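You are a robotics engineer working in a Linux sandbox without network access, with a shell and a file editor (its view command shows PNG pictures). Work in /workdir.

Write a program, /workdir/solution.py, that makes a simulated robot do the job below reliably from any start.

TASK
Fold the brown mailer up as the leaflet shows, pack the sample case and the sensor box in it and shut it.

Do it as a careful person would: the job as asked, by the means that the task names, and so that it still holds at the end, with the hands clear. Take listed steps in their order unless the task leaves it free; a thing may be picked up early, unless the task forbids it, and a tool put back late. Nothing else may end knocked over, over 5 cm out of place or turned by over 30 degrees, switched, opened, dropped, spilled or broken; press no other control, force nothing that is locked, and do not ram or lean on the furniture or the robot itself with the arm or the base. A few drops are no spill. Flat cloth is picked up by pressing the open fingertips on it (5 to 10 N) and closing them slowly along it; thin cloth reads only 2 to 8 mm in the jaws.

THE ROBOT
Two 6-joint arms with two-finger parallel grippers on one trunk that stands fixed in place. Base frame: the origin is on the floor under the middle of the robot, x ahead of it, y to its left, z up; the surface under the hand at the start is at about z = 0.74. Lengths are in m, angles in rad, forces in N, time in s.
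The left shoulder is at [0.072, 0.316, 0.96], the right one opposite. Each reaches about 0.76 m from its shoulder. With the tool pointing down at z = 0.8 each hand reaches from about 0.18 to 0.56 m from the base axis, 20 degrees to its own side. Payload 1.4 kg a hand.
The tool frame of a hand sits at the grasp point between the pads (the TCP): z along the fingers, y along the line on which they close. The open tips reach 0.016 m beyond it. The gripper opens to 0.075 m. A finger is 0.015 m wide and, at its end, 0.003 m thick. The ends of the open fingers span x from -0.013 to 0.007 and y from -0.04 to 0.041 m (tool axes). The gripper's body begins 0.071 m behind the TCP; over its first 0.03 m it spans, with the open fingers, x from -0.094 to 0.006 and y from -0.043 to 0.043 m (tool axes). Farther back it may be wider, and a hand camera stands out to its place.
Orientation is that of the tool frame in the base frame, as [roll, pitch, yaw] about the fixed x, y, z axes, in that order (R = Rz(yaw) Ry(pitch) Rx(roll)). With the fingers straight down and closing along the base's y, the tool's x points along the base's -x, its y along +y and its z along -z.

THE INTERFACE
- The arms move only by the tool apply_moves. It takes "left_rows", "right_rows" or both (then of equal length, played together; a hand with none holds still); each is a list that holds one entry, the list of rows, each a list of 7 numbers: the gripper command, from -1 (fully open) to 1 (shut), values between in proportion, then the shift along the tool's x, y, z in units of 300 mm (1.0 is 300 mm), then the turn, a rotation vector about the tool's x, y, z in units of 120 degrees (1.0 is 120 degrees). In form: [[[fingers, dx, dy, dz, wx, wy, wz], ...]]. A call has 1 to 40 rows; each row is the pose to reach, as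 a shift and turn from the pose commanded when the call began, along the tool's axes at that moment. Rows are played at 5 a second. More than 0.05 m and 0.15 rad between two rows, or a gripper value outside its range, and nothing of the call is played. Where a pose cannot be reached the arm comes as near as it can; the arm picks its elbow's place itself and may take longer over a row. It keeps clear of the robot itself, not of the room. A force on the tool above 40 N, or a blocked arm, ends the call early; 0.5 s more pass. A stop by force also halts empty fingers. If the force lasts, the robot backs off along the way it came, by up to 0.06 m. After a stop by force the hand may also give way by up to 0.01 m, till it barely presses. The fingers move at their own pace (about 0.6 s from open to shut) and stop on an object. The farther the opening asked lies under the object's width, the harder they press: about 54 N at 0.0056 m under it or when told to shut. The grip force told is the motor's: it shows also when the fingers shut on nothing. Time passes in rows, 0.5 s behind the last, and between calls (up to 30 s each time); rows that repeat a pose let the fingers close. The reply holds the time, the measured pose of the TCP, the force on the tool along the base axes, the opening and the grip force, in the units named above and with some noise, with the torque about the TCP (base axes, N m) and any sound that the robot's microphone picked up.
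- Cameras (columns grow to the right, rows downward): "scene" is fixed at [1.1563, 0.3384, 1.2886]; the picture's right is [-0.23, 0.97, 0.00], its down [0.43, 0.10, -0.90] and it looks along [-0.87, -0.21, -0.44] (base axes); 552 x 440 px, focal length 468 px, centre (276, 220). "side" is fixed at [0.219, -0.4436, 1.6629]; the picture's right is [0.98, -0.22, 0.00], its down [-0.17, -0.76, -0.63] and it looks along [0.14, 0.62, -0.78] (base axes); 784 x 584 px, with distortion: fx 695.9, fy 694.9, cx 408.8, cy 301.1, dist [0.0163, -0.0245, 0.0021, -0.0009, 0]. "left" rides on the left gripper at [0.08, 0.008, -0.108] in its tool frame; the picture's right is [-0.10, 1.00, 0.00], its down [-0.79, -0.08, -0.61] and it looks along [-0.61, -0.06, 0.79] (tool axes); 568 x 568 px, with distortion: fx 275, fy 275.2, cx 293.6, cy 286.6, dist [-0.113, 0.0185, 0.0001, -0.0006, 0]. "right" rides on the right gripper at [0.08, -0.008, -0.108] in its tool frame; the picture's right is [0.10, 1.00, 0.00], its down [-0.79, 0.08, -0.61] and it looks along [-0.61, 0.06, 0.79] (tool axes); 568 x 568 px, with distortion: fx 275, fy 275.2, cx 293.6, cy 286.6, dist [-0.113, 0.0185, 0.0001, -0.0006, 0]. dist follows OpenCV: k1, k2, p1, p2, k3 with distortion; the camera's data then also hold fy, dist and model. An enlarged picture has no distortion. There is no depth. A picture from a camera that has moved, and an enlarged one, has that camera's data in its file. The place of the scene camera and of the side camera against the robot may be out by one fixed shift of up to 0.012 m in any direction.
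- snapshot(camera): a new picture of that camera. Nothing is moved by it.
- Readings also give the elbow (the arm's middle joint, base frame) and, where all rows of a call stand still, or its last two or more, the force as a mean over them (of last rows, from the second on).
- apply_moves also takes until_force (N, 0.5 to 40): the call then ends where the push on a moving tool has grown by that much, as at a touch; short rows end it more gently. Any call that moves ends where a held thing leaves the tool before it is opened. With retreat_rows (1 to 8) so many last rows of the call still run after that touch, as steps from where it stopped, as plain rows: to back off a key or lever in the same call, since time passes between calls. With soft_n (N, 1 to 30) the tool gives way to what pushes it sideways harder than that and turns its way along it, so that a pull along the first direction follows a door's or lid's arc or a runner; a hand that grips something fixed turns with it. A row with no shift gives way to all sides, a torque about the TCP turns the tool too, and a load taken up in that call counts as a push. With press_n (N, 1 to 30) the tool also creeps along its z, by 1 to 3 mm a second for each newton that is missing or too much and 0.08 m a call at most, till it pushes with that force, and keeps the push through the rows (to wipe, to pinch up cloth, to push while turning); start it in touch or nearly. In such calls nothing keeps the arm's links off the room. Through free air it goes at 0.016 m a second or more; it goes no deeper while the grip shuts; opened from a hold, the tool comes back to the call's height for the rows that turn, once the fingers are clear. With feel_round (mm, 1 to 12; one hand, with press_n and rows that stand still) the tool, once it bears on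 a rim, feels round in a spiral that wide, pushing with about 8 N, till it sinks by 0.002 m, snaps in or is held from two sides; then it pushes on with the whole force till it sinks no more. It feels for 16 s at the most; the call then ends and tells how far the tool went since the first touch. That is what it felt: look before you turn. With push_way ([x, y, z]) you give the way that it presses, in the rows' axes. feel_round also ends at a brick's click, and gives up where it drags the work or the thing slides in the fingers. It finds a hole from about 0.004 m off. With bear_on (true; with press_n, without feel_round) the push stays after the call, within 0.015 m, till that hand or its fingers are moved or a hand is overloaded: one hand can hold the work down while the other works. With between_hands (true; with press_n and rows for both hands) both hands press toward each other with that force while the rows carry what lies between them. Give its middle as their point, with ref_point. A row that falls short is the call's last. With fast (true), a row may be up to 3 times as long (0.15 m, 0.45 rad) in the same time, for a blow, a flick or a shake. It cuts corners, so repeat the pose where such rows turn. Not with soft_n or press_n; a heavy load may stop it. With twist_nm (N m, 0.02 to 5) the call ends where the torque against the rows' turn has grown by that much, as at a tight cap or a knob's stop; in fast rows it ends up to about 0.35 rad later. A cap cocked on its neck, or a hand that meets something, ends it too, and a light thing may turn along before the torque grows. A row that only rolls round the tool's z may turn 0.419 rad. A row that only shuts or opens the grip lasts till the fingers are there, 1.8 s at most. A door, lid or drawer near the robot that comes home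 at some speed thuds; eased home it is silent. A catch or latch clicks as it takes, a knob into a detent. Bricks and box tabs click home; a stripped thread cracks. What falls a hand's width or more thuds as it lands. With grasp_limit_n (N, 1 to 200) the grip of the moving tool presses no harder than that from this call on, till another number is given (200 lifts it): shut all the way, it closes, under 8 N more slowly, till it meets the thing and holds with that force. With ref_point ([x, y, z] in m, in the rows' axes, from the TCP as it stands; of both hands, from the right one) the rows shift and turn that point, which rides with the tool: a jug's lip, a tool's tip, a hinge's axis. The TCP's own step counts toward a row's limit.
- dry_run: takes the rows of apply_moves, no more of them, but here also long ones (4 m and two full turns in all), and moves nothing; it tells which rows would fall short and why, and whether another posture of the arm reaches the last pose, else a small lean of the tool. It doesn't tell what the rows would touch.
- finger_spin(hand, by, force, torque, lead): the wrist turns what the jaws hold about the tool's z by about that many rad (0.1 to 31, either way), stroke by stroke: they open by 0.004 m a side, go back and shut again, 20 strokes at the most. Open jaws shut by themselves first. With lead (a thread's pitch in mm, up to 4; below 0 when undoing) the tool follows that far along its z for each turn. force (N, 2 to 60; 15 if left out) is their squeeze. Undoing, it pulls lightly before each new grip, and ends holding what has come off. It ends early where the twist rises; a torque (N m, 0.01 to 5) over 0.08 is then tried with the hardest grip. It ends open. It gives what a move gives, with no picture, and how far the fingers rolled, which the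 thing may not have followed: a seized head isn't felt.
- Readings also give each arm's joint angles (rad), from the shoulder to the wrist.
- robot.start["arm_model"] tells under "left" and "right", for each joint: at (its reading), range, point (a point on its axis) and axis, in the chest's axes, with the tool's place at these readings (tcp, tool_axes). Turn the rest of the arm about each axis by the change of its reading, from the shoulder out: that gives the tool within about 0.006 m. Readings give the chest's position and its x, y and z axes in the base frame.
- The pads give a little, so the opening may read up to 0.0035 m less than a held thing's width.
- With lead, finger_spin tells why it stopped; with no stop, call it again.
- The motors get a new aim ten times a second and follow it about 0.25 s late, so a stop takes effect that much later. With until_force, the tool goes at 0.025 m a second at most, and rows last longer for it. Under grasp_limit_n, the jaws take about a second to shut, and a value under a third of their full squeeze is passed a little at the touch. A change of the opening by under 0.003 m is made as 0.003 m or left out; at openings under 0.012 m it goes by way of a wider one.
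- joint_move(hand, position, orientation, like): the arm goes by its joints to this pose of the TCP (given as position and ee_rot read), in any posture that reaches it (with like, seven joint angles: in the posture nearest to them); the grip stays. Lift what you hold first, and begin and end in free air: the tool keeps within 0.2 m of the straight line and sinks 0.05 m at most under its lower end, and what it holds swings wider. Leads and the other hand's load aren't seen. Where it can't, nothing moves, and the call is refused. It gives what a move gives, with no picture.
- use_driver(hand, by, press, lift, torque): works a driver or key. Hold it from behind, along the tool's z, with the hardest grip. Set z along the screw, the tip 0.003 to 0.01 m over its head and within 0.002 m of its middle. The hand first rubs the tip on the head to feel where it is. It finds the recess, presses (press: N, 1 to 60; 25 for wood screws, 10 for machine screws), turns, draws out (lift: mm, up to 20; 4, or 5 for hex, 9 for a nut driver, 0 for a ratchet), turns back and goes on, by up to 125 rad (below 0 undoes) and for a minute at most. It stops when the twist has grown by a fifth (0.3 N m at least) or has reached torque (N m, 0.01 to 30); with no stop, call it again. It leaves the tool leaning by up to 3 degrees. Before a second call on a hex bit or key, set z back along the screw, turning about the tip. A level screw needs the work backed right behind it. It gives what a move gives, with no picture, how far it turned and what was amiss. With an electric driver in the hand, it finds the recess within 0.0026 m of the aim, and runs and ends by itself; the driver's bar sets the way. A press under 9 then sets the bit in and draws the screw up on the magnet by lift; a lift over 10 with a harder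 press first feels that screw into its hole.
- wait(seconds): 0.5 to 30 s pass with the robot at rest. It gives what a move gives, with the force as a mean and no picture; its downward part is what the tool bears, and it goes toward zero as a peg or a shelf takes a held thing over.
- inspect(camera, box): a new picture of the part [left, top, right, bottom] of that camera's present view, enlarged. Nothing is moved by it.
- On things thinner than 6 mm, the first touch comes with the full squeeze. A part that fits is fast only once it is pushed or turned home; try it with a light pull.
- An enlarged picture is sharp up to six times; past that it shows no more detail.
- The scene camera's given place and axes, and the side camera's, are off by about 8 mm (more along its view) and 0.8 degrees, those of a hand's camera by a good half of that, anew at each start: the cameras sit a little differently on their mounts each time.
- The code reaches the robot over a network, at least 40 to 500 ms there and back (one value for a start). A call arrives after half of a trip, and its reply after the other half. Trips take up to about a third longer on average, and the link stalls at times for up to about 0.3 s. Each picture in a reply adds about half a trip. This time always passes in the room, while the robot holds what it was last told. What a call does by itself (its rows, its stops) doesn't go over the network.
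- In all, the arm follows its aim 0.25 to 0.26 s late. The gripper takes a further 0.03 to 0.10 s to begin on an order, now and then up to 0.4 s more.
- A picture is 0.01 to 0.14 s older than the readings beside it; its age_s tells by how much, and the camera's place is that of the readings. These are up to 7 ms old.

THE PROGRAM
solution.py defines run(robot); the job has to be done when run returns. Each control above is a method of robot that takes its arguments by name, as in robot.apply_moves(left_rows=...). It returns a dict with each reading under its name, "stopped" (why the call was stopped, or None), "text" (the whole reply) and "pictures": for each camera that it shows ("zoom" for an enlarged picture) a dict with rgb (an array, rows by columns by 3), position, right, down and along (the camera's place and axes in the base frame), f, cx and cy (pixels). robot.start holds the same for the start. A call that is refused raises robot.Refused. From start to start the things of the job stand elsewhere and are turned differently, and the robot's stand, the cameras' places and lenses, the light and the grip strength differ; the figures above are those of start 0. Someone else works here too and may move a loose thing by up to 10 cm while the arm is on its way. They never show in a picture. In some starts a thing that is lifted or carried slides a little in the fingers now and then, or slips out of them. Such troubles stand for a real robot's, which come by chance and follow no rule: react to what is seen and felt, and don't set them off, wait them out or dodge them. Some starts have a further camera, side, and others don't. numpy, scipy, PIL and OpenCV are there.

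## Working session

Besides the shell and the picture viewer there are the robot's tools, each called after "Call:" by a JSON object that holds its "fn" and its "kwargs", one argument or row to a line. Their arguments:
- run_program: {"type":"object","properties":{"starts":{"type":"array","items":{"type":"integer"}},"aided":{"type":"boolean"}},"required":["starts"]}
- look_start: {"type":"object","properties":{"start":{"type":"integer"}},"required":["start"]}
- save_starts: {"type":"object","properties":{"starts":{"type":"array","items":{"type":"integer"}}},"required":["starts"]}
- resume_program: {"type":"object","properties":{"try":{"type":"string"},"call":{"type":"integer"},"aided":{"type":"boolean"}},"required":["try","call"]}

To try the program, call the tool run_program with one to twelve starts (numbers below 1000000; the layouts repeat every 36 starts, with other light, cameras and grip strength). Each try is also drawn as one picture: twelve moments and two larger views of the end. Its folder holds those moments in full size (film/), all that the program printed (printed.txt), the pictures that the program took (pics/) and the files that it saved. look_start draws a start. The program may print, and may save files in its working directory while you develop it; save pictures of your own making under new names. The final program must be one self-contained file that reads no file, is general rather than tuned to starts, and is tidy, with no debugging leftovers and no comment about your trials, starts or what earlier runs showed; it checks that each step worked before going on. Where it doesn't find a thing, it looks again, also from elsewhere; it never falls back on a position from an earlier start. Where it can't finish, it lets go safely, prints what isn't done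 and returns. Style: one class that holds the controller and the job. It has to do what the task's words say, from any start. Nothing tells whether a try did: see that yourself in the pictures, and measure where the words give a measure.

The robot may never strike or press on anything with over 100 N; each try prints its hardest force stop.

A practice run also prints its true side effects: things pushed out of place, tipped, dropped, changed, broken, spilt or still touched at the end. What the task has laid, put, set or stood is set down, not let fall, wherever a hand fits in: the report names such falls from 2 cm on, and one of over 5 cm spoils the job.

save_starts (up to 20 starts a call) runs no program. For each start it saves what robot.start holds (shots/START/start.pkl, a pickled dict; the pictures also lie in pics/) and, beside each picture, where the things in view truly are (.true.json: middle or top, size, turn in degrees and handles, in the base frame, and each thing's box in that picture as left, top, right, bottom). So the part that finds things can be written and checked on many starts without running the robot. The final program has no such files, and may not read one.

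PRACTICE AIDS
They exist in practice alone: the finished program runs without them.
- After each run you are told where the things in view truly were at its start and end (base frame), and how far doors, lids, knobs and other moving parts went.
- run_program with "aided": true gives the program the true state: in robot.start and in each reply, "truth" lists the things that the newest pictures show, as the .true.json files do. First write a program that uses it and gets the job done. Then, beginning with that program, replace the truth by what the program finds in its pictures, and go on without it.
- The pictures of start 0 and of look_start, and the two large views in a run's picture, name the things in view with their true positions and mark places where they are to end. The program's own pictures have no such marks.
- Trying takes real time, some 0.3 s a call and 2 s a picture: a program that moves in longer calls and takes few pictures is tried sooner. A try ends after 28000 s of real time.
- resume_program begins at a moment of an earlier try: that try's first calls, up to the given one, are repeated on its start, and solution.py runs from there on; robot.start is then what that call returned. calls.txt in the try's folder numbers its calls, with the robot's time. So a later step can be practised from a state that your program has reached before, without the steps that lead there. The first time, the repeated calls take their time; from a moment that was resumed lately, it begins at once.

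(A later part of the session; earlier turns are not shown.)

```bash
cd /workdir; cat src/d_job.py src/z_end.py; cat dev/harness.py
```

```text
    # ------------------------------------------------------------ finding things

    def attempt(self, what, act, tries=3):
        """Do a step, and after a mishap let go, find the mailer again and repeat it."""
        for _ in range(tries):
            try:
                return act()
            except RuntimeError as mishap:
                print(f'{what}: {mishap}')
                self.let_go()
                self.find_mailer()
        raise RuntimeError('could not ' + what)

    def let_go(self):
        """Open the fingers a little, draw both hands back and take them out of the way."""
        for s in SIDES:
            if self.headroom(s, self.joints[s], self.gap[s]) < 25:
                self.grip(s, max(self.gap[s], min(self.read_gap(s) + 14, OPEN)), push=NO_PUSH, grasp_limit_n=200)
                self.go(s, self.by(s, (0, 0, 15), back=50))
        for s in sorted(SIDES, key=lambda t: self.route(t, self.posture(t, self.rest(t)[0]), self.gap[t])[1]):
            self.retire(s)

    def view(self, s):
        picture = self.shoot(s)
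        return picture, self.camera(s), colours(picture, self.camera(s))

    def overview(self, sides=SIDES, aside=0):
        """Views of the whole table."""
        views = []
        for s in sides:
            for eye, target in (((330, -300, 380), (540, -330, 0)), ((340, -170, 380), (560, -30, 0)),
                                ((330, -170, 380), (370, -30, 0))):
                eye, target = np.multiply(eye, (1, s, 1)), np.multiply(target, (1, s, 1))
                self.travel(s, self.viewpoint(s, eye - aside * (s * Y + Z), target, -s * aside / 2))
                views.append(self.view(s))
            self.retire(s)
        return views

    def sight(self, s, *guesses):
        """Look, and insist that the mailer is seen."""
        seen = self.look(s, *guesses)
        if seen['mailer'] < 0.5:
            raise RuntimeError('the mailer is not where it was')
        return seen

    def find_mailer(self):
        """With the hands at rest, find where the mailer has got to and how it is folded."""
        self.doubt('mailer', NUDGED)
        for aside in (None, 0, 60):
            if aside is not None:
                place, _ = hunt(self.overview(aside=aside), marks('mailer', self.scene), self.value('mailer'),
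                                (160, 160, 60))
                self.believe('mailer', place, (10, 10, 3))
            if min([self.look(s)['mailer'] for s in SIDES]) > 0.55:
                return
        raise RuntimeError('cannot find the mailer')

    def survey(self):
        """Find the flat blank, the items, and the free part of the table."""
        self.let_go()
        for aside in (0, 50, 90):
            views = self.overview(aside=aside)
            place, score = hunt(views, marks('mailer', self.scene), (420, 50, 0), (260, 400, 180))
            self.note('mailer',place,score)
            if score > 0.8:
                break
        else:
            raise RuntimeError('cannot find the mailer')
        self.believe('mailer', place, (12, 12, 3))
        for s in SIDES:
            self.attempt('measure the hands against the blank', lambda: self.calibrate(s))
        views = self.overview()
        self.table = table_map(views)
        self.depth = min(TABLE_CELLS[(self.table < 8) & (abs(TABLE_CELLS[..., 1]) < 150) & (TABLE_CELLS[..., 0] > 600), 0],
                         default=900) + 4
        self.note('depth',self.depth)
        for item in ITEMS:
            self.find_item(item, views)

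    def calibrate(self, s, count=8):
        """Look at the flat blank in varied postures, to learn where the hand and its camera truly are."""
        rng, middle, offers = np.random.default_rng(0), carried(self.box, (0, 60, 0)), []
        for _ in range(3000):
            R = lean(np.r_[polar(rng.uniform(0, 360)), 0], rng.uniform(-35, 5), -s * rng.uniform(-10, 40))
            sight = R @ unit(TIP - self.mount[s][:3, 3] + 15 * X)
            T = pose(R, middle - sight * rng.uniform(230, 330) - R @ self.mount[s][:3, 3])
            q = self.posture(s, T)
            if len(offers) < 50 and leeway(q) > 0.08 and self.headroom(s, q, OPEN) > 30:
                offers.append((T, q))
            if len(offers) == 50:
                break
        chosen, tips = offers[:1], 0
        while chosen and len(chosen) < count:
            chosen.append(max(offers, key=lambda offer: min(np.linalg.norm(offer[1] - q) for _, q in chosen)))
        while chosen:
            T, _ = chosen.pop(int(np.argmin([abs(q - self.joints[s]).max() for _, q in chosen])))
            self.travel(s, (T, OPEN))
            picture = self.shoot(s)
            tips += self.find_fingertips(s, picture)
            if self.look(s, picture=picture)['mailer'] < 0.5:
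                raise RuntimeError('the mailer is not where it was')
        self.retire(s)
        if tips < 3:
            raise RuntimeError('the fingertips did not show')

    def find_item(self, item, views=()):
        for aside in (None, 0, 50, 90)[not views:]:
            views = views if aside is None else self.overview(aside=aside)
            place, score = hunt(views, marks(item, self.scene), (480, 50, 0), (350, 680, 180))
            self.note(item,place,score)
            if score > 0.55:
                return self.believe(item, (*place, 0), (6, 6, 6, 0.01))
        raise RuntimeError('cannot find the ' + item)

    # ------------------------------------------------------------ handling the items

    def grasps(self, item):
        """Ways to take an item across its width, as hand and tool pose in the item's frame, the upright first."""
        ways = grid(SIDES, SIDES, (0, 12, -12, 24, -24, 36, -36), (0, 6, -6, 12, -12), (0, 15, -15, 30, -30))
        for s, flip, along, across, offset in sorted(ways, key=lambda w: abs(w[2:]) @ (1, 3, 0.7)):
            R = lean(flip * X, along, across)
            low = (ITEMS[item][1] / 2 + 10) * abs(R[2, 1]) + 6 * abs(R[2, 0])
            yield int(s), pose(R, np.array([offset, 0, max(5, 2 + low)]) - R @ TIP)

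    def grasp(self, item, upright=False):
        """The best grasp within reach for an item where it lies, or None."""
        place = planar(*self.value(item))
        for s, hold in self.grasps(item):
            if upright and hold[2, 2] > -0.999:
                return None
            if all(self.reachable(s, pose(p=z * Z) @ place @ hold, OPEN) for z in (0, 45)):
                return s, hold
        return None

    def pick(self, item, upright=False):
        """Take an item off the table; gives the hand and the tool's pose in the item's frame."""
        for _ in range(6):
            way = self.grasp(item, upright) or self.grasp(item)
            if way is None:
                raise RuntimeError(f'the {item} is out of reach')
            (s, hold), before = way, self.value(item)
            if self.headroom(-s, self.joints[-s], self.gap[-s]) < 60:
                self.retire(-s)
            self.travel(s, (pose(p=45 * Z) @ planar(*before) @ hold, OPEN))
            self.doubt(item, (5, 5, 4, 0))
            if (self.look(s)[item] or 0) < 0.6:
                place, score = hunt([self.view(s)], marks(item, self.scene), before[:3], (130, 130, 180))
                self.note(item,'near',place,score)
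                self.believe(item, (*place, 0), (6, 6, 6, 0.01)) if score > 0.55 else self.find_item(item)
            elif np.linalg.norm(self.value(item) - before) < 12:
                T = planar(*self.value(item)) @ hold
                self.go(s, (pose(p=28 * Z) @ T, OPEN), (T, OPEN), step=7, hold=2)
                self.grip(s, 0, hold=6, grasp_limit_n=12)
                self.rep(s,'grasp')
                if self.holds(s, item):
                    self.forget(item)
                    return s, hold
                self.grip(s, OPEN, grasp_limit_n=200)
                self.go(s, self.by(s, (0, 0, 45)))
        raise RuntimeError('cannot grasp the ' + item)

    def holds(self, s, item):
        return abs(self.read_gap(s) - ITEMS[item][1]) < 6

    def carry(self, s, item, *way, **options):
        self.go(s, *[(T, 0) for T in way], **options)
        if not self.holds(s, item):
            self.grip(s, OPEN, grasp_limit_n=200)
            self.go(s, self.by(s, (0, 0, 60)))
            self.retire(s)
            self.find_item(item)
            raise RuntimeError(f'the {item} slipped out')

    def slide_plan(self, goal):
        """Poses of the blank on its way to a goal; a long turn is made where the table has most room."""
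        now, goal = self.value('mailer'), np.array(goal, float)
        turn = wrapped(goal[2] - now[2])
        start, end = (carried(planar(*place), PIVOT)[:2] for place in (now, goal))
        middle = np.array([min(end[0], self.depth - 290), end[1]])
        if abs(turn) < 40:
            return [np.r_[start, now[2]], np.r_[end, now[2] + turn]]
        stops = np.linspace(now[2], now[2] + turn, int(abs(turn) / 62) + 2)
        return [np.r_[start, now[2]], *[np.r_[middle, yaw] for yaw in stops[1:-1]], np.r_[end, stops[-1]]]

    def clear_away(self, item):
        """Set an item down out of the blank's way, where it can be taken with an upright hand."""
        plan = self.slide_plan((self.flat_x, 0, -90))
        stops = [place for a, b in zip(plan[:-1], plan[1:]) for place in np.linspace(a, b, 8)]
        swept = np.vstack([carried(planar(*place), OUTLINE - PIVOT)[:, :2] for place in stops]
                          + [grid(range(260, 500, 20), (-265, 265))])

        def spare(place):
            corners = carried(planar(*place), grid((-1, 0, 1), (-1, 1), [0]) * ITEMS[item] / 2)[:, :2]
            return np.linalg.norm(swept[:, None] - corners, axis=2).min(), sample(self.table, table_cell(corners)).min()

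        if spare(self.value(item))[0] > 35 and self.grasp(item, upright=True):
            return
        s, hold = self.pick(item)
        here = self.aim(s)
        places = grid(range(240, 600, 20), -s * np.arange(240, 560, 15), range(0, 360, 30))
        room = np.array([spare(place) for place in places])
        far = np.linalg.norm(places[:, :2] - SHOULDER[s][:2], axis=1)
        merit = np.minimum(np.minimum(room[:, 0], 3 * room[:, 1] - 30), 65) - np.maximum(far - 420, 0) / 2
        turned = abs(wrapped(places[:, 2] - np.degrees(np.arctan2(*(here @ np.linalg.inv(hold))[1::-1, 0]))))
        merit -= np.linalg.norm(places[:, :2] - here[:2, 3], axis=1) / 40 + turned / 30
        for place in places[np.argsort(-merit)]:
            T = planar(*place) @ hold
            way = [pose(p=30 * Z) @ stepped(here, between(here, T) * k) for k in (0, 0.33, 0.67, 1)]
            if all(self.reachable(s, P, 50) for P in [T] + way[1:]):
                break
        self.note('park',place,*spare(place))
        self.carry(s, item, way[0], step=10)
        self.carry(s, item, *way[1:])
        self.carry(s, item, pose(p=-Z) @ T, step=5)
        self.grip(s, OPEN, grasp_limit_n=200)
        self.believe(item, (*place, 0), (6, 6, 6, 0.01))
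        self.go(s, self.by(s, (0, 0, 60)))
        if (self.look(s)[item] or 0) < 0.5:
            self.find_item(item)
        self.retire(s)

    @property
    def flat_x(self):
        """How far from the robot the flat blank is worked on: its lid must stay short of what stands behind."""
        return np.clip(self.depth - 332, 325, 390)

    def stroke(self, start, end, style=0):
        """Waypoints for two fingertips that press on the blank and take it from one pose toward another."""
        for share, phase, out, back, shift in grid((1, 0.6, 0.3), (0, 15, -15), (12, 22, 32), (12, 0, 25, -12), (0, 30, -30)):
            stops = [start + (end - start) * share * k for k in (0, 0.25, 0.5, 0.75, 1)]
            ways = {}
            for s in SIDES:
                spots = [np.r_[p[:2] + (shift - 78 * s) * polar(90 + phase + p[2] - stops[2][2]), 4] for p in stops]
                R = lean(-X, -back, -s * out) if style == 0 else lean(-s*Y,0,-s*max(out,18))
                ways[s] = [(pose(R, spot - R @ TIP), 0) for spot in spots]
                if not (sample(self.table, table_cell(np.array(spots))).min() > 12
                        and abs(carried(np.linalg.inv(self.box), spots[0])[0]) < 96):
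                    break
            else:
                postures = {s: [self.posture(s, T) for T, _ in ways[s][::2]] for s in SIDES}
                arms = {s: [balls(s, q, 0) for q in postures[s]] for s in SIDES}
                if (min(leeway(q) for s in SIDES for q in postures[s]) > 0.05
                        and min(from_body(s, arm) for s in SIDES for arm in arms[s]) > 15
                        and min(map(from_arm, arms[RIGHT], arms[LEFT])) > 15):
                    self.note('stroke',start,end,share,phase,out,back,shift)
                    return ways
        raise RuntimeError('the blank is out of reach')

    def slide(self, goal, style=0, force=3):
        """Bring the flat blank to a pose with two fingertips."""
        for _ in range(12):
            miss = self.value('mailer') - goal
            if abs(miss[0]) < 7 and abs(miss[1]) < 12 and abs(wrapped(miss[2])) < 3:
                return
            ways = self.stroke(*self.slide_plan(goal)[:2],style)
            for s in SIDES:
                self.travel(s, (pose(p=50 * Z) @ ways[s][0][0], 0))
            before = self.value('mailer')
            self.sight(RIGHT)
            if np.linalg.norm(self.value('mailer') - before) > 10:
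                continue
            self.move({s: [(pose(p=14 * Z) @ way[0][0], 0), way[0]] for s, way in ways.items()}, step=8)
            self.move({s: way[:1] for s, way in ways.items()}, {s: -force * Z for s in SIDES}, hold=2)
            self.move(ways, step=8, hold=2)
            tips = [[carried(T, TIP)[:2] for T in (ways[s][0][0], self.tool(s))] for s in SIDES]
            (a, b), (c, d) = np.subtract(*tips), np.mean(tips, 0)
            turn = np.degrees(np.arctan2(b[1], b[0]) - np.arctan2(a[1], a[0]))
            self.move({s: [self.by(s, (0, 0, 60))] for s in SIDES}, {s: NO_PUSH for s in SIDES})
            place = np.r_[d + about(Z, turn)[:2, :2] @ (before[:2] - c), before[2] + wrapped(turn)]
            self.note('expected',place)
            place, _ = hunt([self.view(s) for s in SIDES], marks('mailer', self.scene), (place + before) / 2,
                            abs(place - before) / 2 + (25, 25, 8))
            self.believe('mailer', place, (8, 8, 3))
            for s in SIDES:
                self.sight(s)
        raise RuntimeError('the blank does not come into place')

    def prepare(self):
        for item in ITEMS:
            self.attempt('clear the ' + item, lambda: self.clear_away(item))


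def run(robot):
    Packer(robot).work()

# ================= development harness (not part of the final program)
import pickle,os,time,traceback,json
np.set_printoptions(precision=1,suppress=True,linewidth=200)
def hinge_name(n):
    n=n.replace('brown mailer ',''); s=1 if n.startswith('right') else -1
    for k,v in (('tuck flap','flap'),('wing',('wing',s)),('lid','lid'),('front ear',('front ear',s)),('back ear',('back ear',s)),('outer',('outer',s)),('top',('ridge',s)),('inner',('inner',s)),('front wall','front'),('back wall','back')):
        if k in n: return v
def short(n): return n[:5] if isinstance(n,str) else 'rl'[n[1]<0]+''.join(w[0] for w in n[0].split())
def truth_scene(things,scene=None):
    sc=np.full(SCENE_SIZE,np.nan) if scene is None else scene.copy()
    for t in things:
        c=np.array(t.get('centre',[0,0,0]))*1e3
        if t['name']=='brown mailer': sc[:3]=c[0],c[1],t['yaw']
        elif t['name'] in ITEMS: sc[SLOT[t['name']]]=c[0],c[1],t['yaw'],t['foot_top_z'][0]*1e3-TABLE
        elif 'now' in t: sc[SLOT[hinge_name(t['name'])]]=t['now']
    return sc
class Spy:
    def __init__(s,robot,dev): s.robot=robot; s.dev=dev; s.start=robot.start
    def __getattr__(s,name):
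        def call(**k):
            d=s.dev; d.n+=1; r=getattr(s.robot,name)(**k)
            for l in r['text'].split('\n'):
                if l.startswith(('stopped','heard','left hand','right hand')): d.note('   >',l[:200])
            d.truth=r.get('truth',[])
            return r
        return call
class Dev(Packer):
    def __init__(s,robot):
        s.log=open('log.txt','a'); s.n=0; s.told={}; s.bias=None; s.cheat=False
        Packer.__init__(s,Spy(robot,s))
    def note(s,*a): print(s.n,*[round(float(x),2) if isinstance(x,(float,np.floating)) else x for x in a],file=s.log,flush=True)
    def save(s,name):
        d={k:v for k,v in s.__dict__.items() if k not in('robot','log','views')}; d['reply']={k:v for k,v in s.reply.items() if k!='pictures'}
        pickle.dump(d,open(f'{name}.pkl','wb')); s.note('CHECKPOINT',name,'t',s.reply['clock'],'real %.0f'%(time.time()-T0),'cpu %.0f'%time.process_time())
    def shoot(s,h):
        p=Packer.shoot(s,h); s.shot={k:v for k,v in s.reply.items() if k!='pictures'}; s.shot['truth']=s.truth; s.shotn=s.n
        s.before=dict(h=h,n=s.n,reply=s.shot,pic={k:v for k,v in p.items() if k not in('light','tint','card','clear','rgb')},jpg=cv2.imencode('.png',p['rgb'])[1],**{k:pickle.loads(pickle.dumps(getattr(s,k))) for k in('state','cov','sent','push','grey','joints','gap','heading','mount')})
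        os.makedirs('looks',exist_ok=True); pickle.dump(s.before,open(f'looks/{s.n:04d}.pkl','wb')); return p
    def look(s,h,*g,picture=None,**k):
        picture=picture or s.shoot(h); c0=s.camera(h); b0=s.box; s.before.update(state=s.state.copy(),cov=s.cov.copy(),guesses=g,kw=k)
        seen=Packer.look(s,h,*g,picture=picture,**k); s.before.update(after=s.state.copy()); pickle.dump(s.before,open(f'looks/{s.shotn:04d}.pkl','wb'))
        tr=truth_scene(s.shot.get('truth',[])); sc=s.scene; txt=[]
        tip=lambda c,b:carried(np.linalg.inv(b)@c@np.linalg.inv(s.mount[h]),TIP)
        txt.append(f'd{tip(s.camera(h),s.box)-tip(c0,b0)} box{sc[:3]}')
        if np.isfinite(tr[0]):
            e=sc[:3]-tr[:3]; e[2]=wrapped(e[2]); txt.append(f'e{e}')
        for n in HINGES:
            i=SLOT[n]; bad=abs(sc[i]-tr[i])>3
            if bad or abs(sc[i]-s.told.get(n,0))>2.5: txt.append(f'{short(n)}={sc[i]:.0f}'+(f'!{tr[i]:.0f}' if bad else '')+(f'({seen[n]:.1f})' if seen[n] is not None else '(-)')); s.told[n]=sc[i]
        for n in ITEMS:
            i=SLOT[n]
            if sc[i][0]>0 and seen[n] is not None and (np.linalg.norm(sc[i]-s.told.get(n,0))>1.5):
                e=(sc[i]-tr[i])[:3]; e[2]=wrapped(e[2],180); txt.append(f'{short(n)}{sc[i][:3]}({seen[n]:.1f})'+(f'e{e}' if np.isfinite(e[0]) else '')); s.told[n]=sc[i].copy()
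        s.note('look',NAME[h][0],'%.2f'%seen['mailer'],*txt); return seen
    def play(s,rows,options):
        n=len(rows[min(rows)]); worst={}
        for k in range(n):
            A={h:balls(h,inverse(h,rows[h][k][0] if h in rows else s.sent[h]),rows[h][k][1] if h in rows else s.gap[h]) for h in SIDES}
            worst['arms']=min(worst.get('arms',99),from_arm(A[1],A[-1])+4)
            for h in rows: worst['body']=min(worst.get('body',99),from_body(h,A[h])); worst['limit']=min(worst.get('limit',99),1000*leeway(inverse(h,rows[h][k][0]))+1)
        bad={k:round(v) for k,v in worst.items() if v<10}
        if bad: s.note('TIGHT',[NAME[h] for h in rows],bad)
        Packer.play(s,rows,options)
    def route(s,h,goal,gap):
        r=Packer.route(s,h,goal,gap)
        if r[1]>5: s.note('ROUTE lacks',NAME[h],r[1])
        return r
    def find_fingertips(s,h,p):
        k=Packer.find_fingertips(s,h,p); s.note('tips',k,s.state[FLAWS[h]][28:31]); return k
    def rep(s,h,tag=''):
        e=s.box[:3,:3].T@(carried(s.tool(h),TIP)-carried(s.aim(h),TIP)); tr=truth_scene(s.truth)
        s.note(tag,NAME[h][0],'err',e,'gap %.1f'%s.read_gap(h),*([f'true box{tr[:3]}'] if np.isfinite(tr[0]) else []),*[f'{short(n)}:{tr[SLOT[n]]:.0f}' for n in HINGES if abs(tr[SLOT[n]]-s.told.get(n,0))>3])
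T0=time.time()
def run(robot):
    cv2.setNumThreads(1)
    b=Dev(robot)
    if FROM: b.__dict__.update(pickle.load(open('/workdir/runs/'+FROM+'.pkl','rb')))
    try:
        for st in STAGES:
            b.note('==',st); eval('b.'+st); b.save(''.join(c for c in st if c.isalnum() or c in '-_'))
    except Exception:
        b.note(traceback.format_exc()[-900:]); print(traceback.format_exc()[-300:])
```

```bash
cd /workdir; cat old/st.py
```

```text
FAKE=False
NAT=[0,-1,0]
def hold(b,s,xy,x=NAT,F=20,ox=0,oy=0,z=120):
    h=HAND[s]; R=lean(x,ox,oy); xy=list(xy)
    b.go(h,[b.P(xy+[z],R,0),b.P(xy+[20],R,0)],F=[0,0,0],step=0.03); b.go(h,[b.P(xy+[4],R,0)],step=0.006,hold=0)
    b.go(h,[(None,)],F=[0,0,-F],hold=3)
def free(b,s,z=110):
    h=HAND[s]; b.go(h,[(None,)],F=[0,0,0],hold=3); b.go(h,[b.rel(h,[0,0,z])],step=0.03)
def park(b,s): b.go(HAND[s],[(np.array([0.33,-0.33*s,0.92]),b.Rb@lean(NAT))],step=0.04)
def item(b,h,p,yaw,q,yaw2):
    def W(p,yaw,z,gap):
        x=Rz(np.radians(yaw))@[1,0,0]; x=x*np.sign(x@([0.06,0.3*SIDE[h],0]-np.r_[p,0])); R=frame(-UP,x); return (np.r_[p,0.74+z/1e3]-0.016*R[:,2],R,1-2*gap/75)
    b.go(h,[W(p,yaw,100,75),W(p,yaw,30,75)],step=0.04); b.go(h,[W(p,yaw,6,75)],step=0.008); b.go(h,[W(p,yaw,6,0)],hold=6,kw=dict(grasp_limit_n=12)); b.rep(h,'grasp')
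    b.go(h,[W(p,yaw,60,0),W(q,yaw2,60,0),W(q,yaw2,20,0)],step=0.02); b.go(h,[W(q,yaw2,5,0)],step=0.005); b.go(h,[W(q,yaw2,5,75)],hold=3,kw=dict(grasp_limit_n=200)); b.go(h,[W(q,yaw2,150,75)],step=0.04)
def clear(b): item(b,'right',[0.458,-0.275],-55,[0.36,-0.44],0); item(b,'left',[0.484,0.337],-36,[0.40,0.45],0)
def drag(b,X=0.39,Y=0.0):
    R={h:lean(NAT,-8*SIDE[h],-12) for h in SIDE}; pts={'left':[-78,0],'right':[78,0]}
    b.mv(**{h:[b.P(p+[120],R[h],0),b.P(p+[20],R[h],0)] for h,p in pts.items()},step=0.03)
    b.mv(**{h:[b.P(p+[4],R[h],0)] for h,p in pts.items()},step=0.006)
    b.mv(**{h:[(None,)] for h in pts},F={h:[0,0,-3] for h in pts},hold=3); b.see()
    for i in range(3):
        D=Rz(-np.pi/2)@b.Rb.T; c=np.array([X,Y,0.74])
        b.mv(**{h:[(c+D@(b.des[h][0]-b.cb),D@b.des[h][1])] for h in pts},step=0.008); b.rep()
        if FAKE: b.cb=c; b.Rb=Rz(-np.pi/2)
    b.mv(**{h:[b.rel(h,[0,0,100])] for h in pts},F={h:[0,0,0] for h in pts}); b.see()
def arcpose(b,O,u,x,gap,side=0):
    O=np.array(O,float); u=np.array(u,float); sy=np.sign(frame(-UP,x)[:,1]@u)
    def P(a,r,t,dz=0,gap=gap):
        a,t=np.radians([a,t]); return b.P(O+r*(np.cos(a)*u+np.sin(a)*UP)+dz*UP,frame(-np.cos(t)*UP-np.sin(t)*u-side*np.array(x),x),gap,(0,sy*gap/2,16))
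    return P
def pry(b,s,O,u,x,r,A=35,f=6,t=5):
    h=HAND[s]; P=arcpose(b,O,u,x,75); u=np.array(u,float)
    b.go(h,[P(0,r+12,t,100),P(0,r+12,t,15)],step=0.03); b.go(h,[P(0,r+9,t,-1),P(0,r,t,-1)],step=0.003,hold=0)
    b.go(h,[(None,)],F=-f*u-2*UP,hold=3); b.snap(h); a=np.radians(A)
    b.go(h,[P(a,r,t) for a in np.linspace(0,A,4)[1:]],step=0.008,F=-f*(np.cos(a/2)*u+np.sin(a/2)*UP)); b.rep(h,'pried')
    b.go(h,[P(A,r+25,t)],F=[0,0,0]); b.rep(h,'rel'); return P
def sweep(b,s,P,r0,r,A):
    h=HAND[s]; b.go(h,[P(15,r0+25,25),P(0,r0+15,25,6)]+[P(a,r,25,3) for a in range(0,A+1,15)],step=0.008); b.rep(h,'swept')
    b.go(h,[P(a,r,25,3) for a in range(A,59,-15)]+[P(50,r0+15,25),P(55,r0+35,15,10)],step=0.015); b.rep(h,'rel')
def ear(b,s,t):
    P=pry(b,s,[105*s,92*t,0],[s,0,0],NAT,62); sweep(b,s,P,62,48,135)
    if FAKE: b.ang[LET[s]+('be' if t>0 else 'fe')]=65
def ears(b,s):
    park(b,s); hold(b,-s,[-45*s,20],NAT,28,ox=-20*s); ear(b,s,1); ear(b,s,-1); free(b,-s); park(b,s)
def earpose(b,s,t,l0,d=35,r=35,e=90):
    w='bw' if t>0 else 'fw'; n=LET[s]+w[0]+'e'; a0=b.ang.get(w,0)
    def P(a,gap,up=0,dz=0):
        R=lean(NAT,0,l0-t*(a-a0)); return b.P(on(n,{w:a,n:e},[s*(105+d),t*(66.5+r),1.5])-R[:,2]*up+dz*UP,R,gap)
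    return P
def flappose(b,s,y=0,depth=32):
    n=LET[s]
    def P(o,k,gap,up=0):
        R0,t=place(n+'iw',{n+'ow':o,n+'wt':k,n+'iw':k}); R=frame(R0@[-s,0.3*o/110,0],NAT); return b.P(R0@[s*(242-depth+up),y,1.5]+t,R,gap)
    return P
def flap(b,s,A=112):
    h,g=HAND[s],HAND[-s]; E=earpose(b,s,-1,0,e=80); P=flappose(b,s); c=(b.cb,b.Rb); park(b,s)
    b.go(g,[E(0,60,90),E(0,60)],step=0.025); b.go(g,[E(0,0)],hold=4); b.rep(g,'pinch')
    p=P(15,15,75); out=lambda d,z:(p[0]+b.Rb@[s*d/1e3,0,z/1e3],p[1],p[2])
    b.go(h,[out(45,60),out(45,0)],step=0.03); b.go(g,[E(0,0,0,28)],step=0.006); b.go(h,[p],step=0.008); b.snap(h); b.rep(h,'in'); b.cb,b.Rb=c
    b.go(h,[P(15,15,0)],hold=4); b.rep(h,'pinch'); b.cb,b.Rb=c
    b.go(g,[E(0,0,0,3)],step=0.006); b.go(g,[E(0,60,0,3)],hold=3); b.go(g,[E(0,60,80)],step=0.025); b.rep(h,'alone')
    hold(b,-s,[-45*s,0],NAT,20,ox=-27*s,z=110); b.see([100*s,0,30]); P=flappose(b,s)
    b.go(h,[P(45,2,0)],step=0.008); b.rep(h); b.go(h,[P(o,2,0) for o in np.linspace(45,A,6)],step=0.012); b.rep(h,'top')
    b.go(h,[P(o,2,0) for o in np.linspace(A,60,5)],step=0.015); b.go(h,[P(60,2,50)],hold=3); b.go(h,[P(60,2,50,55)],step=0.02); b.see([100*s,0,30]); free(b,-s)
    if FAKE: b.ang[LET[s]+'ow']=55
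def ep(b,s,t,a0,l0,d=38,r=35):
    w='bw' if t>0 else 'fw'; n=LET[s]+w[0]+'e'
    R0,_=place(n,{w:a0,n:90}); T=R0.T@lean(NAT,0,l0)
    def P(a,e,gap=0,up=0):
        R,tt=place(n,{w:a,n:e}); return b.P(R@[s*(105+d),t*(66.5+r),1.5]+tt-(R@T)[:,2]*up,R@T,gap)
    return P,w,n
def crank(b,s,t,l0,A,e0=80,e1=90,keep=False,F=5,**k):
    h=HAND[s]; w='bw' if t>0 else 'fw'; a0=b.ang.get(w,0); P,w,n=ep(b,s,t,a0,l0,**k); p=P(a0,e0,50,25)
    b.go(h,[over(b,h,p,0.08),over(b,h,p,0.03),p],step=0.025); b.go(h,[P(a0,e0,50)],step=0.012); b.go(h,[P(a0,e0)],hold=4); b.snap(h); b.rep(h,'pinch'); b.cb,b.Rb=c=b.cb,b.Rb
    path=[(a0+(A-a0)*k,e0+(e1-e0)*k) for k in np.linspace(0,1,9)[1:]]
    b.go(h,[P(*v) for v in path],step=0.006,F=[0,0,-F]); b.snap(h); b.rep(h,'top'); b.cb,b.Rb=c
    if FAKE: b.ang[w]=A if keep else 0.55*A-5
    if keep: return P
    a1=0.55*A-3; b.go(h,[P(a,e1) for a in np.linspace(A,a1,4)[1:]],step=0.01); b.go(h,[P(a1,e1,50)],hold=3,F=[0,0,0]); b.go(h,[P(a1,e1,50,45),over(b,h,P(a1,e1,50,45))],step=0.02); b.see(w=150)
def walls(b): park(b,-1); crank(b,1,-1,-8,42,90,90); crank(b,1,1,-1,63)
def frontup(b):
    h='right'; park(b,1); hold(b,-1,[-55,25],NAT,25,ox=-24); a0=b.ang['fw']
    P=arcpose(b,[72,-66.5,0],[0,-1,0],[1,0,0],75,0.27)
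    b.go(h,[P(0,72,10,110),P(0,72,25,20),P(0,70,25,6)],step=0.025); b.go(h,[P(0,55,25,6),P(10,50,25,4)],step=0.006); b.snap(h); b.rep(h,'in')
    b.go(h,[P(a,42,25,2) for a in range(25,66,10)],step=0.006,F=[0,2,1]); b.rep(h,'swept')
    def Q(a,gap,off=0,up=0):
        R,t=place('fw',{'fw':a}); return b.P(R@[72,-66.5-40-up,1.5+off]+t,frame(R@[-0.27,1,0],[1,0,0]),gap)
    b.go(h,[Q(65,g,g/2-1.5) for g in(60,45,30,15)]+[Q(65,0)],step=0.004,hold=3); b.rep(h,'pinch')
    b.go(h,[Q(a,0) for a in(75,85,93)],step=0.006,F=[0,0,-8]); b.rep(h,'up'); free(b,-1); b.see(w=150)
    if FAKE: b.ang.update(fw=92,lfe=88,rfe=88)
def dpose(b,roll,up=0,gap=72,tilt=30,yaw=0,dy=0,s=-1):
    R=rv([np.radians(roll),0,0])@Rz(np.radians(yaw))@lean([-s,0,0],s*tilt,0); sy=-np.sign(R[1,1])
    return b.P([s*107,-gap/2-2+dy,60+up],R,gap,(-28,sy*(gap/2+2),-11))
def reup(b):
    h='right'; p,R=b.des[h]; O=b.cb+b.Rb@[0,-0.0665,0]; D=rv(b.Rb@[-np.radians(4),0,0]); b.go(h,[(O+D@(p-O),D@R)],F=[0,0,-10],hold=3); b.cam(h); b.rep(h)
def dfirst(b):
    h='left'; b.go(h,[b.rel(h,[-60,0,30]),dpose(b,14,90),dpose(b,14,20)],step=0.025); b.fix(h,(1,1,0)); b.snap(h); b.rep(h,'over')
    b.go(h,[dpose(b,14,0)],step=0.004); b.go(h,[(None,)],F=[0,0,-12],hold=3); b.rep(h,'press')
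    h='right'; b.go(h,[b.rel(h,[0,0,0],50)],F=[0,0,0],hold=3); b.go(h,[b.rel(h,[25,0,70])],step=0.02); b.see([-60,0,40],110); b.cam('left')
def dsecond(b):
    P=crank(b,1,1,11,91,75,92,keep=True,d=30,r=43); h='left'; b.cam(h)
    b.go(h,[dpose(b,0)],turn=0.04,F=[0,0,-24],hold=3); b.snap(h); b.rep(h,'both')
    h='right'; b.go(h,[P(91,92,24)],hold=4,F=[0,0,0]); b.go(h,[b.rel(h,[0,-5,50]),b.P([125,-10,150],lean(NAT,10,-20),24)],step=0.015); b.cam(h); b.cam('left'); b.rep('left',str(b.ang))
def rollpose(b,s,y=-12,ly=0.36):
    n=LET[s]; sy=np.sign(frame(-UP,NAT)[0,1])*s
    def T(x,z,t,gap):
        t=np.radians(t); return b.P([s*x,y,z],frame([-s*np.sin(t),ly,-np.cos(t)],NAT),gap,(0,-sy*gap/2,16))
    def P(o,k,t,gap,rho=42,off=1):
        x,_,z=on(n+'iw',{n+'ow':o,n+'wt':k,n+'iw':k},[s*(180+rho),0,-off]); return T(s*x,z,t,gap)
    return T,P
def roll(b,s):
    h=HAND[s]; T,P=rollpose(b,s); o=b.ang[LET[s]+'ow']; b.check=[LET[s]+n for n in('iw','wt','ow','fe','be')]
    b.go(h,[T(215,190,20,45),T(225,90,42,45)],step=0.03); b.go(h,[P(o,7,42,45,off=8)],step=0.015)
    b.go(h,[P(65,10,32,45),P(80,14,24,45),P(91,20,18,45)],step=0.008); b.snap(h); b.rep(h,'upright')
    b.go(h,[P(91,k,15,48) for k in(28,36,45)],step=0.008,F=[-s,0,-2]); b.snap(h); b.rep(h,'level')
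    b.go(h,[T(66,52,10,46),T(68,34,5,44)],step=0.006,F=[0,0,-3]); b.snap(h); b.rep(h,'down')
    b.go(h,[T(112-g,34,0,g) for g in(38,32,26,20,16)],step=0.003,F=[0,0,-1]); b.snap(h); b.rep(h,'near'); b.check=()
def latch(b,s):
    h=HAND[s]; T,P=rollpose(b,s); A=lambda:' '.join(f'{b.ang[LET[s]+n]:.1f}' for n in('ow','wt','iw'))
    def look(t): b.snap(h); b.rep(h,t); b.say(A(),b.r[h+'_finger_force'])
    b.go(h,[T(101,27,0,14)],hold=2,step=0.004); b.go(h,[T(105,27,0,9.5)],hold=6); look('9.5')
    b.go(h,[T(105,27,0,0)],hold=5); look('0')
    b.go(h,[(None,)],hold=6,kw=dict(grasp_limit_n=5)); b.go(h,[(None,)],F=[0,0,-14],hold=6); look('push')
    b.go(h,[T(101,24,0,17)],hold=3,F=[0,0,0],kw=dict(grasp_limit_n=200)); look('test')
def unroll(b,s):
    h=HAND[s]; T,P=rollpose(b,s); b.go(h,[T(90,24,0,30)],hold=2); b.go(h,[T(90,100,0,30)]); b.cam(h)
def seat(b,s,F=22):
    h=HAND[s]; b.go(h,[dpose(b,0,60,s=s,gap=64),dpose(b,0,20,s=s,gap=64)],step=0.025); b.go(h,[dpose(b,0,6,s=s,gap=64)],step=0.005); b.go(h,[(None,)],F=[0,0,-F],hold=4); b.cam(h); b.rep(h,'seat')
def letgo(b,s):
    h=HAND[s]; b.go(h,[(None,)],F=[0,0,0],hold=3); b.go(h,[b.rel(h,[0,-10,50]),b.rel(h,[40*s,-20,100])]); b.cam(h)
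def over(b,h,p,dz=0.05):
    for a in range(0,60,4):
        u=unit((p[0]-[0.06,0.3*SIDE[h],0])*[1,1,0]); q=(p[0]+[0,0,dz]-u*a/1000,rv(np.radians(a)*np.cross(u,UP))@p[1],p[2])
        if margin(ik(h,*q[:2]))>0.1: return q
def carry(b,h,X,Y=0,yaw=-90,F=8):
    for i in range(2):
        D=Rz(np.radians(yaw))@b.Rb.T; c=np.array([X,Y,0.74])
        b.go(h,[(c+D@(b.des[h][0]-b.cb),D@b.des[h][1])],step=0.008,turn=0.04,F=[0,0,-2]); b.snap(h); b.rep(h,'carried')
        if FAKE: b.cb=c; b.Rb=Rz(np.radians(yaw))
    b.go(h,[(None,)],F=[0,0,-F],hold=2); b.rep(h)
def cinch(b):
    h='left'; b.go(h,[b.rel(h,[0,0,-1],g) for g in(48,48,44,44)],hold=2); b.cam(h); b.cam('right'); b.rep(h,str(b.ang))
def pinchpose(b,n,ang,p,beta,flip,gap=0,up=0):
    R,t=place(n,ang); c,s=np.cos(np.radians(beta)),np.sin(np.radians(beta)); z=R@[c,s,0]
    return b.P(R@[p[0],p[1],1.5]+t-up*z,frame(z,flip*R@[-s,c,0]),gap)
TRAY=dict(fw=90,bw=90,lfe=90,lbe=90,rfe=90,rbe=90,low=90,lwt=90,liw=90,row=90,rwt=90,riw=90)
def pack(b,s,p,yaw,w,front,th):
    h=HAND[s]
    def W(z,gap):
        x=Rz(np.radians(yaw))@[1,0,0]; x=x*np.sign(x@([0.06,0.3*SIDE[h],0]-np.r_[p,0])); R=frame(-UP,x); return (np.r_[p,0.74+z/1e3]-0.016*R[:,2],R,1-2*gap/75)
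    b.go(h,[W(100,75),W(30,75)],step=0.04); b.go(h,[W(6,75)],step=0.008); b.go(h,[W(6,0)],hold=6,kw=dict(grasp_limit_n=12)); b.rep(h,'grasp')
    R=lean([s,0,0],0,-th); sy=np.sign(R[1,1]); D=lambda z,gap,dy=0:b.P([8*s,front+dy,z],R,gap,(0,-sy*w/2,22))
    b.check=('base',); b.go(h,[W(130,0),D(125,0,-25),D(80,0,-5),D(25,0)],step=0.02); b.fix(h,(1,1,0)); b.go(h,[D(4,0)],step=0.004,F=[0,0,-1]); b.snap(h); b.rep(h,'down')
    b.go(h,[D(4,w+7)],hold=4,F=[0,0,0],kw=dict(grasp_limit_n=200)); b.go(h,[D(50,w+7,-8),D(110,w+7,-25)],step=0.01); b.cam(h); b.check=()
def nudge(b,s,y0,y1):
    h=HAND[s]; R=lean([s,0,0],0,-18); D=lambda y,z:b.P([8*s,y,z],R,0); b.check=('base',)
    b.go(h,[D(y0-10,90),D(y0+5,50),D(y0+12,11)],hold=2,step=0.012); b.go(h,[D(y1+7,11)],step=0.004); b.rep(h,'nudged'); b.go(h,[D(y1+12,40),D(y1-10,130)]); b.cam(h); b.check=()
def packall(b):
    letgo(b,1); letgo(b,-1); park(b,1); pack(b,-1,[0.397,0.453],1,56,-27,11); nudge(b,-1,29,2); park(b,-1); pack(b,1,[0.356,-0.441],1,45,16,20); park(b,1)
def flapcrease(b,A=80):
    h='right'; P=lambda f,gap=0,up=0:pinchpose(b,'flap',dict(TRAY,flap=f),(25,261+36),232,1,gap,up); b.check=('flap',)
    b.go(h,[P(0,50,60)],step=0.03); b.go(h,[P(0,50)],step=0.012); b.go(h,[P(0)],hold=4); b.snap(h); b.rep(h,'pinch')
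    b.go(h,[P(f) for f in np.linspace(0,A,9)[1:]],step=0.008); b.see([0,30,150]); b.rep(h,'top')
    b.go(h,[P(f) for f in np.linspace(A,42,4)[1:]],step=0.01); b.go(h,[P(42,50)],hold=3); b.go(h,[P(42,50,50)]); b.see([0,30,150]); b.check=()
    if FAKE: b.ang['flap']=40
def both(b,f,**k):
    ways={HAND[s]:f(s) for s in(1,-1)}
    if b.check:
        for h,way in ways.items():
            for w in b.path0(h,way):
                bad={n:round(d) for n,d in allgaps(b,h,w,b.ang).items() if d<2 and n not in b.check}
                if bad: b.say('TOUCH',h,b.n+1,bad); break
    b.mv(**ways,**k)
def wingcrease(b,A=105):
    P=lambda s,f,gap=0,up=0:pinchpose(b,LET[s]+'lw',dict(TRAY,rlw=f,llw=f),(s*130,131+80),270-s*70,s,gap,up); b.check=('rlw','llw')
    both(b,lambda s:[P(s,0,50,55)],step=0.03); both(b,lambda s:[P(s,0,50)],step=0.012); both(b,lambda s:[P(s,0)],hold=4); b.rep('left'); b.rep('right')
    c=b.cb,b.Rb=np.array([0.35,0,0.74]),Rz(-np.pi/2); both(b,lambda s:[P(s,0)],step=0.008,hold=2); b.see([0,30,120]); b.cb,b.Rb=c
    for s in(1,-1):
        h=HAND[s]; b.go(h,[P(s,f) for f in np.linspace(0,A,10)[1:]],step=0.008); b.see([0,30,120]); b.rep(h); b.cb,b.Rb=c; b.go(h,[P(s,f) for f in np.linspace(A,50,5)[1:]],step=0.012)
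    both(b,lambda s:[P(s,52,36)],hold=3); both(b,lambda s:[P(s,52,36,45)]); b.see([0,30,120]); b.check=()
    if FAKE: b.ang.update(rlw=53,llw=53)
def cornerpose(b,s,psi,phi,out=0,u=88,w=36,gap=44,gam=50):
    R,t=place('lid',dict(bw=90,lid=phi)); p,g=np.radians([psi,gam]); d=np.array([-0.89*s,0,0.46]); U=np.array([0,1.,0])
    T=frame(R@(np.cos(g)*d-np.sin(g)*U),R@(np.cos(g)*U+np.sin(g)*d)); sy=np.sign(T[:,1]@R[:,2])
    return b.P(R@([s*(97+w*np.cos(p)+1.5),131.4+u,1.5+w*np.sin(p)]-out*d)+t,T,gap,(6,sy*(gap/2+1),16))
def lower(b,A=62):
    b.check=('rlw','llw','lid'); c=b.cb,b.Rb
    def C(s,*a,**k): b.cb,b.Rb=c; return cornerpose(b,s,*a,**k)
    both(b,lambda s:[b.P([s*215,-20,190],lean(Rz(-s*0.9)@NAT,s*40,-10),44),C(s,50,0,40)],step=0.03); both(b,lambda s:[C(s,p,0,u=97) for p in(50,65,80,92,100)],step=0.006,F={'left':b.Rb@[2,0,0],'right':b.Rb@[-2,0,0]}); b.see([0,30,120]); b.rep('left'); b.rep('right')
    b.check=(); both(b,lambda s:[C(s,98,p,u=97-p/3) for p in(10,20,30)],step=0.006); b.see([0,30,120]); b.rep('left'); b.rep('right')
    both(b,lambda s:[C(s,94,p,u=88+(p-30)/4) for p in(40,50,A)],step=0.006); b.see([0,30,120]); b.rep('left'); b.rep('right')
    both(b,lambda s:[C(s,90,50,8,u=96),b.rel(HAND[s],[s*70,10,60])],F={h:[0,0,0] for h in SIDE}); b.see([0,30,120])
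    if FAKE: b.ang.update(rlw=90,llw=90,lid=40)
def tuckpose(b,al,phi,th,off=0,r=36,x=-25):
    return b.P(on('flap',dict(bw=90,lid=phi,flap=al),[x,261.3+r,-off-1.5]),lean([1,0,0],32,-th),0)
def tuck(b):
    h='left'; R=lean(NAT,-38,0); b.check=('table',); b.go(h,[b.P([-170,100,120],R,0),b.P([-110,92,60],R,0),b.P([-55,88,15],R,0)]); b.go(h,[b.P([-55,75,3],R,0)],step=0.004); b.go(h,[(None,)],F=[0,0,-8],hold=3); b.rep(h,'stop')
    h='right'; a0,p0=b.ang['flap'],b.ang['lid']; T=lambda *a,**k:tuckpose(b,*a,**k); b.check=('flap',)
    b.go(h,[T(a0,p0,10,50),T(a0,p0,10,12)]); b.check=()
    b.go(h,[T(a0+(114-a0)*k,p0+(54-p0)*min(1,2*k),10+25*k) for k in np.linspace(0,1,8)],step=0.006,F=[0,3,-1]); b.see([0,0,80]); b.rep(h,'bent')
    b.go(h,[T(114,p,35) for p in(60,66,71)],step=0.005); b.see([0,0,80]); b.rep(h,'in')
    R=lean([1,0,0],20,-10); b.go(h,[b.rel(h,[0,-22,8]),b.P([0,-70,135],R,0),b.P([0,-48,125],R,0)],F=[0,0,0]); b.see([0,0,80])
    b.go(h,[b.P([0,-45,105],R,0),b.P([0,-52,68],R,0)],step=0.006,F=[0,0,-4]); b.go(h,[(None,)],F=[0,0,-12],hold=4); b.rep(h,'pressed')
    free(b,1); free(b,-1); b.see([0,0,60]); b.cam('right')
def wingpose(b,s,f,l=0,gap=0,up=0,dn=37,u=84,w=47):
    return pinchpose(b,LET[s]+'lw',dict(TRAY,rlw=f,llw=f,lid=l),(s*(97+w),131.4+u),270-s*(90-dn-max(0,l-31)),s,gap,up)
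def wings(b,X=0.41,A=94,L=35):
    P=lambda *a:wingpose(b,*a); b.check=('rlw','llw')
    both(b,lambda s:[P(s,0,0,50,45)],step=0.03); both(b,lambda s:[P(s,0,0,50)],step=0.012); both(b,lambda s:[P(s,0)],hold=4); b.check=()
    c=b.cb,b.Rb=np.array([X,0,0.74]),Rz(-np.pi/2); both(b,lambda s:[P(s,f) for f in np.linspace(0,A,10)],step=0.008); b.see([0,30,120]); b.cb,b.Rb=c
    both(b,lambda s:[P(s,A,l) for l in np.linspace(0,L,6)[1:]],step=0.006,F={h:[0,0,-2] for h in SIDE}); b.see([0,30,120]); b.rep('left'); b.rep('right'); b.cb,b.Rb=c
    h='right'; b.go(h,[P(1,A-3,L,14)],hold=4,F=[0,0,0],kw=dict(grasp_limit_n=200)); b.go(h,[P(1,A-5,L-3,14,36)]); b.see([0,30,120])
    if FAKE: b.ang.update(lid=36,rlw=88,llw=95)
def takeover(b,L=62):
    h='right'; p0,a0=b.ang['lid'],b.ang['flap']; c=b.cb,b.Rb; T=lambda ph,off=0:tuckpose(b,a0+3,ph,5,off,r=17,x=-10); b.check=('flap',)
    b.go(h,[b.rel(h,[50,0,70],0),T(p0,45),T(p0,10)]); b.check=(); b.go(h,[T(p0+1)],step=0.004,F=[0,0,-4],hold=2); b.see([0,30,120]); b.rep(h,f'on {onflap(b).round()}'); b.cb,b.Rb=c
    b.go('left',[wingpose(b,-1,92,p0,16)],hold=4,F=[0,0,0],kw=dict(grasp_limit_n=200)); b.go('left',[wingpose(b,-1,90,p0-3,16,36)]); b.go('left',[b.rel('left',[-70,0,15])]); b.see([0,30,120]); b.cb,b.Rb=c
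    b.go(h,[T(p) for p in np.linspace(p0,L,6)[1:]],step=0.006,F=[0,0,-2]); b.see([0,30,120]); b.rep(h,f'on {onflap(b).round()}')
    b.go(h,[b.rel(h,[0,0,60])],F=[0,0,0]); b.cam(h)
    if FAKE: b.ang['lid']=36
def onflap(b,h='right'):
    p,R=b.true(h); Rf,t=place('flap',dict(bw=90,lid=b.ang['lid'],flap=b.ang['flap'])); return Rf.T@(b.Rb.T@(p+0.016*R[:,2]-b.cb)*1e3-t)-[0,261.3,0]
def bend(b,r=40,x=-56):
    h='left'; R=lean(NAT,-40,0); b.go(h,[b.P([-200,50,110],R,0),b.P([-140,105,60],R,0),b.P([-48,92,15],R,0)]); b.go(h,[b.P([-48,74,3],R,0)],step=0.004); b.go(h,[(None,)],F=[0,0,-14],hold=3)
    h='right'; a0,p0=b.ang['flap'],b.ang['lid']; T=lambda al,ph,th,off=0:tuckpose(b,al,ph,th,off,r,x)
    b.go(h,[T(a0,p0,15,40),T(a0,p0,15,6)],step=0.012)
    for al,ph,th,f in[(a0+22,p0+4,18,1.5),(95,p0+7,24,2.5),(120,p0+4,26,3)]:
        t=np.radians(ph+al-90); b.go(h,[T(al,ph,th)],step=0.004,F=[0,f*np.sin(t),-f*np.cos(t)],hold=2); b.cam(h); b.rep(h,f'{al} {ph} on {onflap(b).round()}')
    b.go(h,[T(95,p0+6,24),T(70,p0+4,20),T(66,p0,20,20)],F=[0,0,0],step=0.008)
    h='left'; b.go(h,[(None,)],F=[0,0,0],hold=2); b.go(h,[b.P([-60,95,25],R,0),b.P([-140,105,70],R,0)]); b.cam('right')
    if FAKE: b.ang['flap']=66
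def tuck(b,x=-5,u=65):
    a0,p0=b.ang['flap'],b.ang['lid']; c=b.cb,b.Rb; Rl=lean([-0.5,-0.87,0],-30,0); Lp=lambda ph,off=0,u=u:b.P(on('lid',dict(bw=90,lid=ph),[x-10,131.4+u,-off-3]),Rl,0); T=lambda al,ph,th,r=42,off=0:tuckpose(b,al,ph,th,off,r,x)
    b.go('right',[T(a0,p0,20,off=20),T(a0,p0,20,off=4)],step=0.012); b.go('left',[b.P([-110,95,150],Rl,0),Lp(p0,35),Lp(p0,4)]); b.cam('right'); b.rep('left'); b.rep('right',f'on {onflap(b).round()}')
    for al,ph,th,r,f,g in[(92,p0+6,24,40,1.5,1),(116,p0+12,30,40,3,3),(120,58,30,40,3.5,4),(118,66,30,36,3.5,4),(113,73,30,27,3.5,4)]:
        t=np.radians(ph+al-90); p=np.radians(ph); b.cb,b.Rb=c
        b.mv(left=[Lp(ph)],right=[T(al,ph,th,r)],step=0.004,hold=2,F=dict(right=b.Rb@[0,f*np.sin(t),-f*np.cos(t)],left=b.Rb@[0,-g*np.cos(p),-g*np.sin(p)]))
        b.cam('right'); b.rep('right',f'{al} {ph} on {onflap(b).round()} left {b.err("left").round()} {b.force("left").round(1)}')
    b.go('right',[b.rel('right',[0,-30,0]),b.rel('right',[60,-40,50])],F=[0,0,0],step=0.012); b.see([0,0,80])
    b.go('left',[Lp(82),Lp(90)],step=0.004,F=[0,0,-12],hold=3); b.see([0,0,80]); b.rep('left','pressed'); free(b,-1); b.see([0,0,60]); b.cam('right'); b.scene([0,0,40],80)
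def flapcrease(b,A=84,T=20,beta=240,x=45,back=0):
    h='right'; a0=b.ang.get('flap',0); c=b.cb,b.Rb
    def P(f,gap=0,up=0,dy=0):
        b.cb,b.Rb=c; p=pinchpose(b,'flap',dict(TRAY,flap=f),(x,261+38),beta,1,gap,up); return (p[0]+b.Rb@[0,dy/1e3,0],)+p[1:]
    b.check=('flap',); b.go(h,[P(a0,50,50)],step=0.03); b.go(h,[P(a0,50)],step=0.012); b.go(h,[P(a0)],hold=4); b.check=()
    b.go(h,[P(f,dy=back*(f-a0)/(A-a0)) for f in np.linspace(a0,A,9)[1:]],step=0.008,F=[0,0,-4]); b.see([0,30,150]); b.rep(h,'top')
    if T: b.n+=1; b.robot.wait(seconds=T); b.see([0,30,150])
    b.go(h,[P(f) for f in np.linspace(A,48,4)[1:]],step=0.01,F=[0,0,0]); b.go(h,[P(48,50)],hold=3); b.go(h,[P(48,50,50)]); b.see([0,30,150]); b.n+=1; b.robot.wait(seconds=10); b.see([0,30,150])
    if FAKE: b.ang['flap']=40
```

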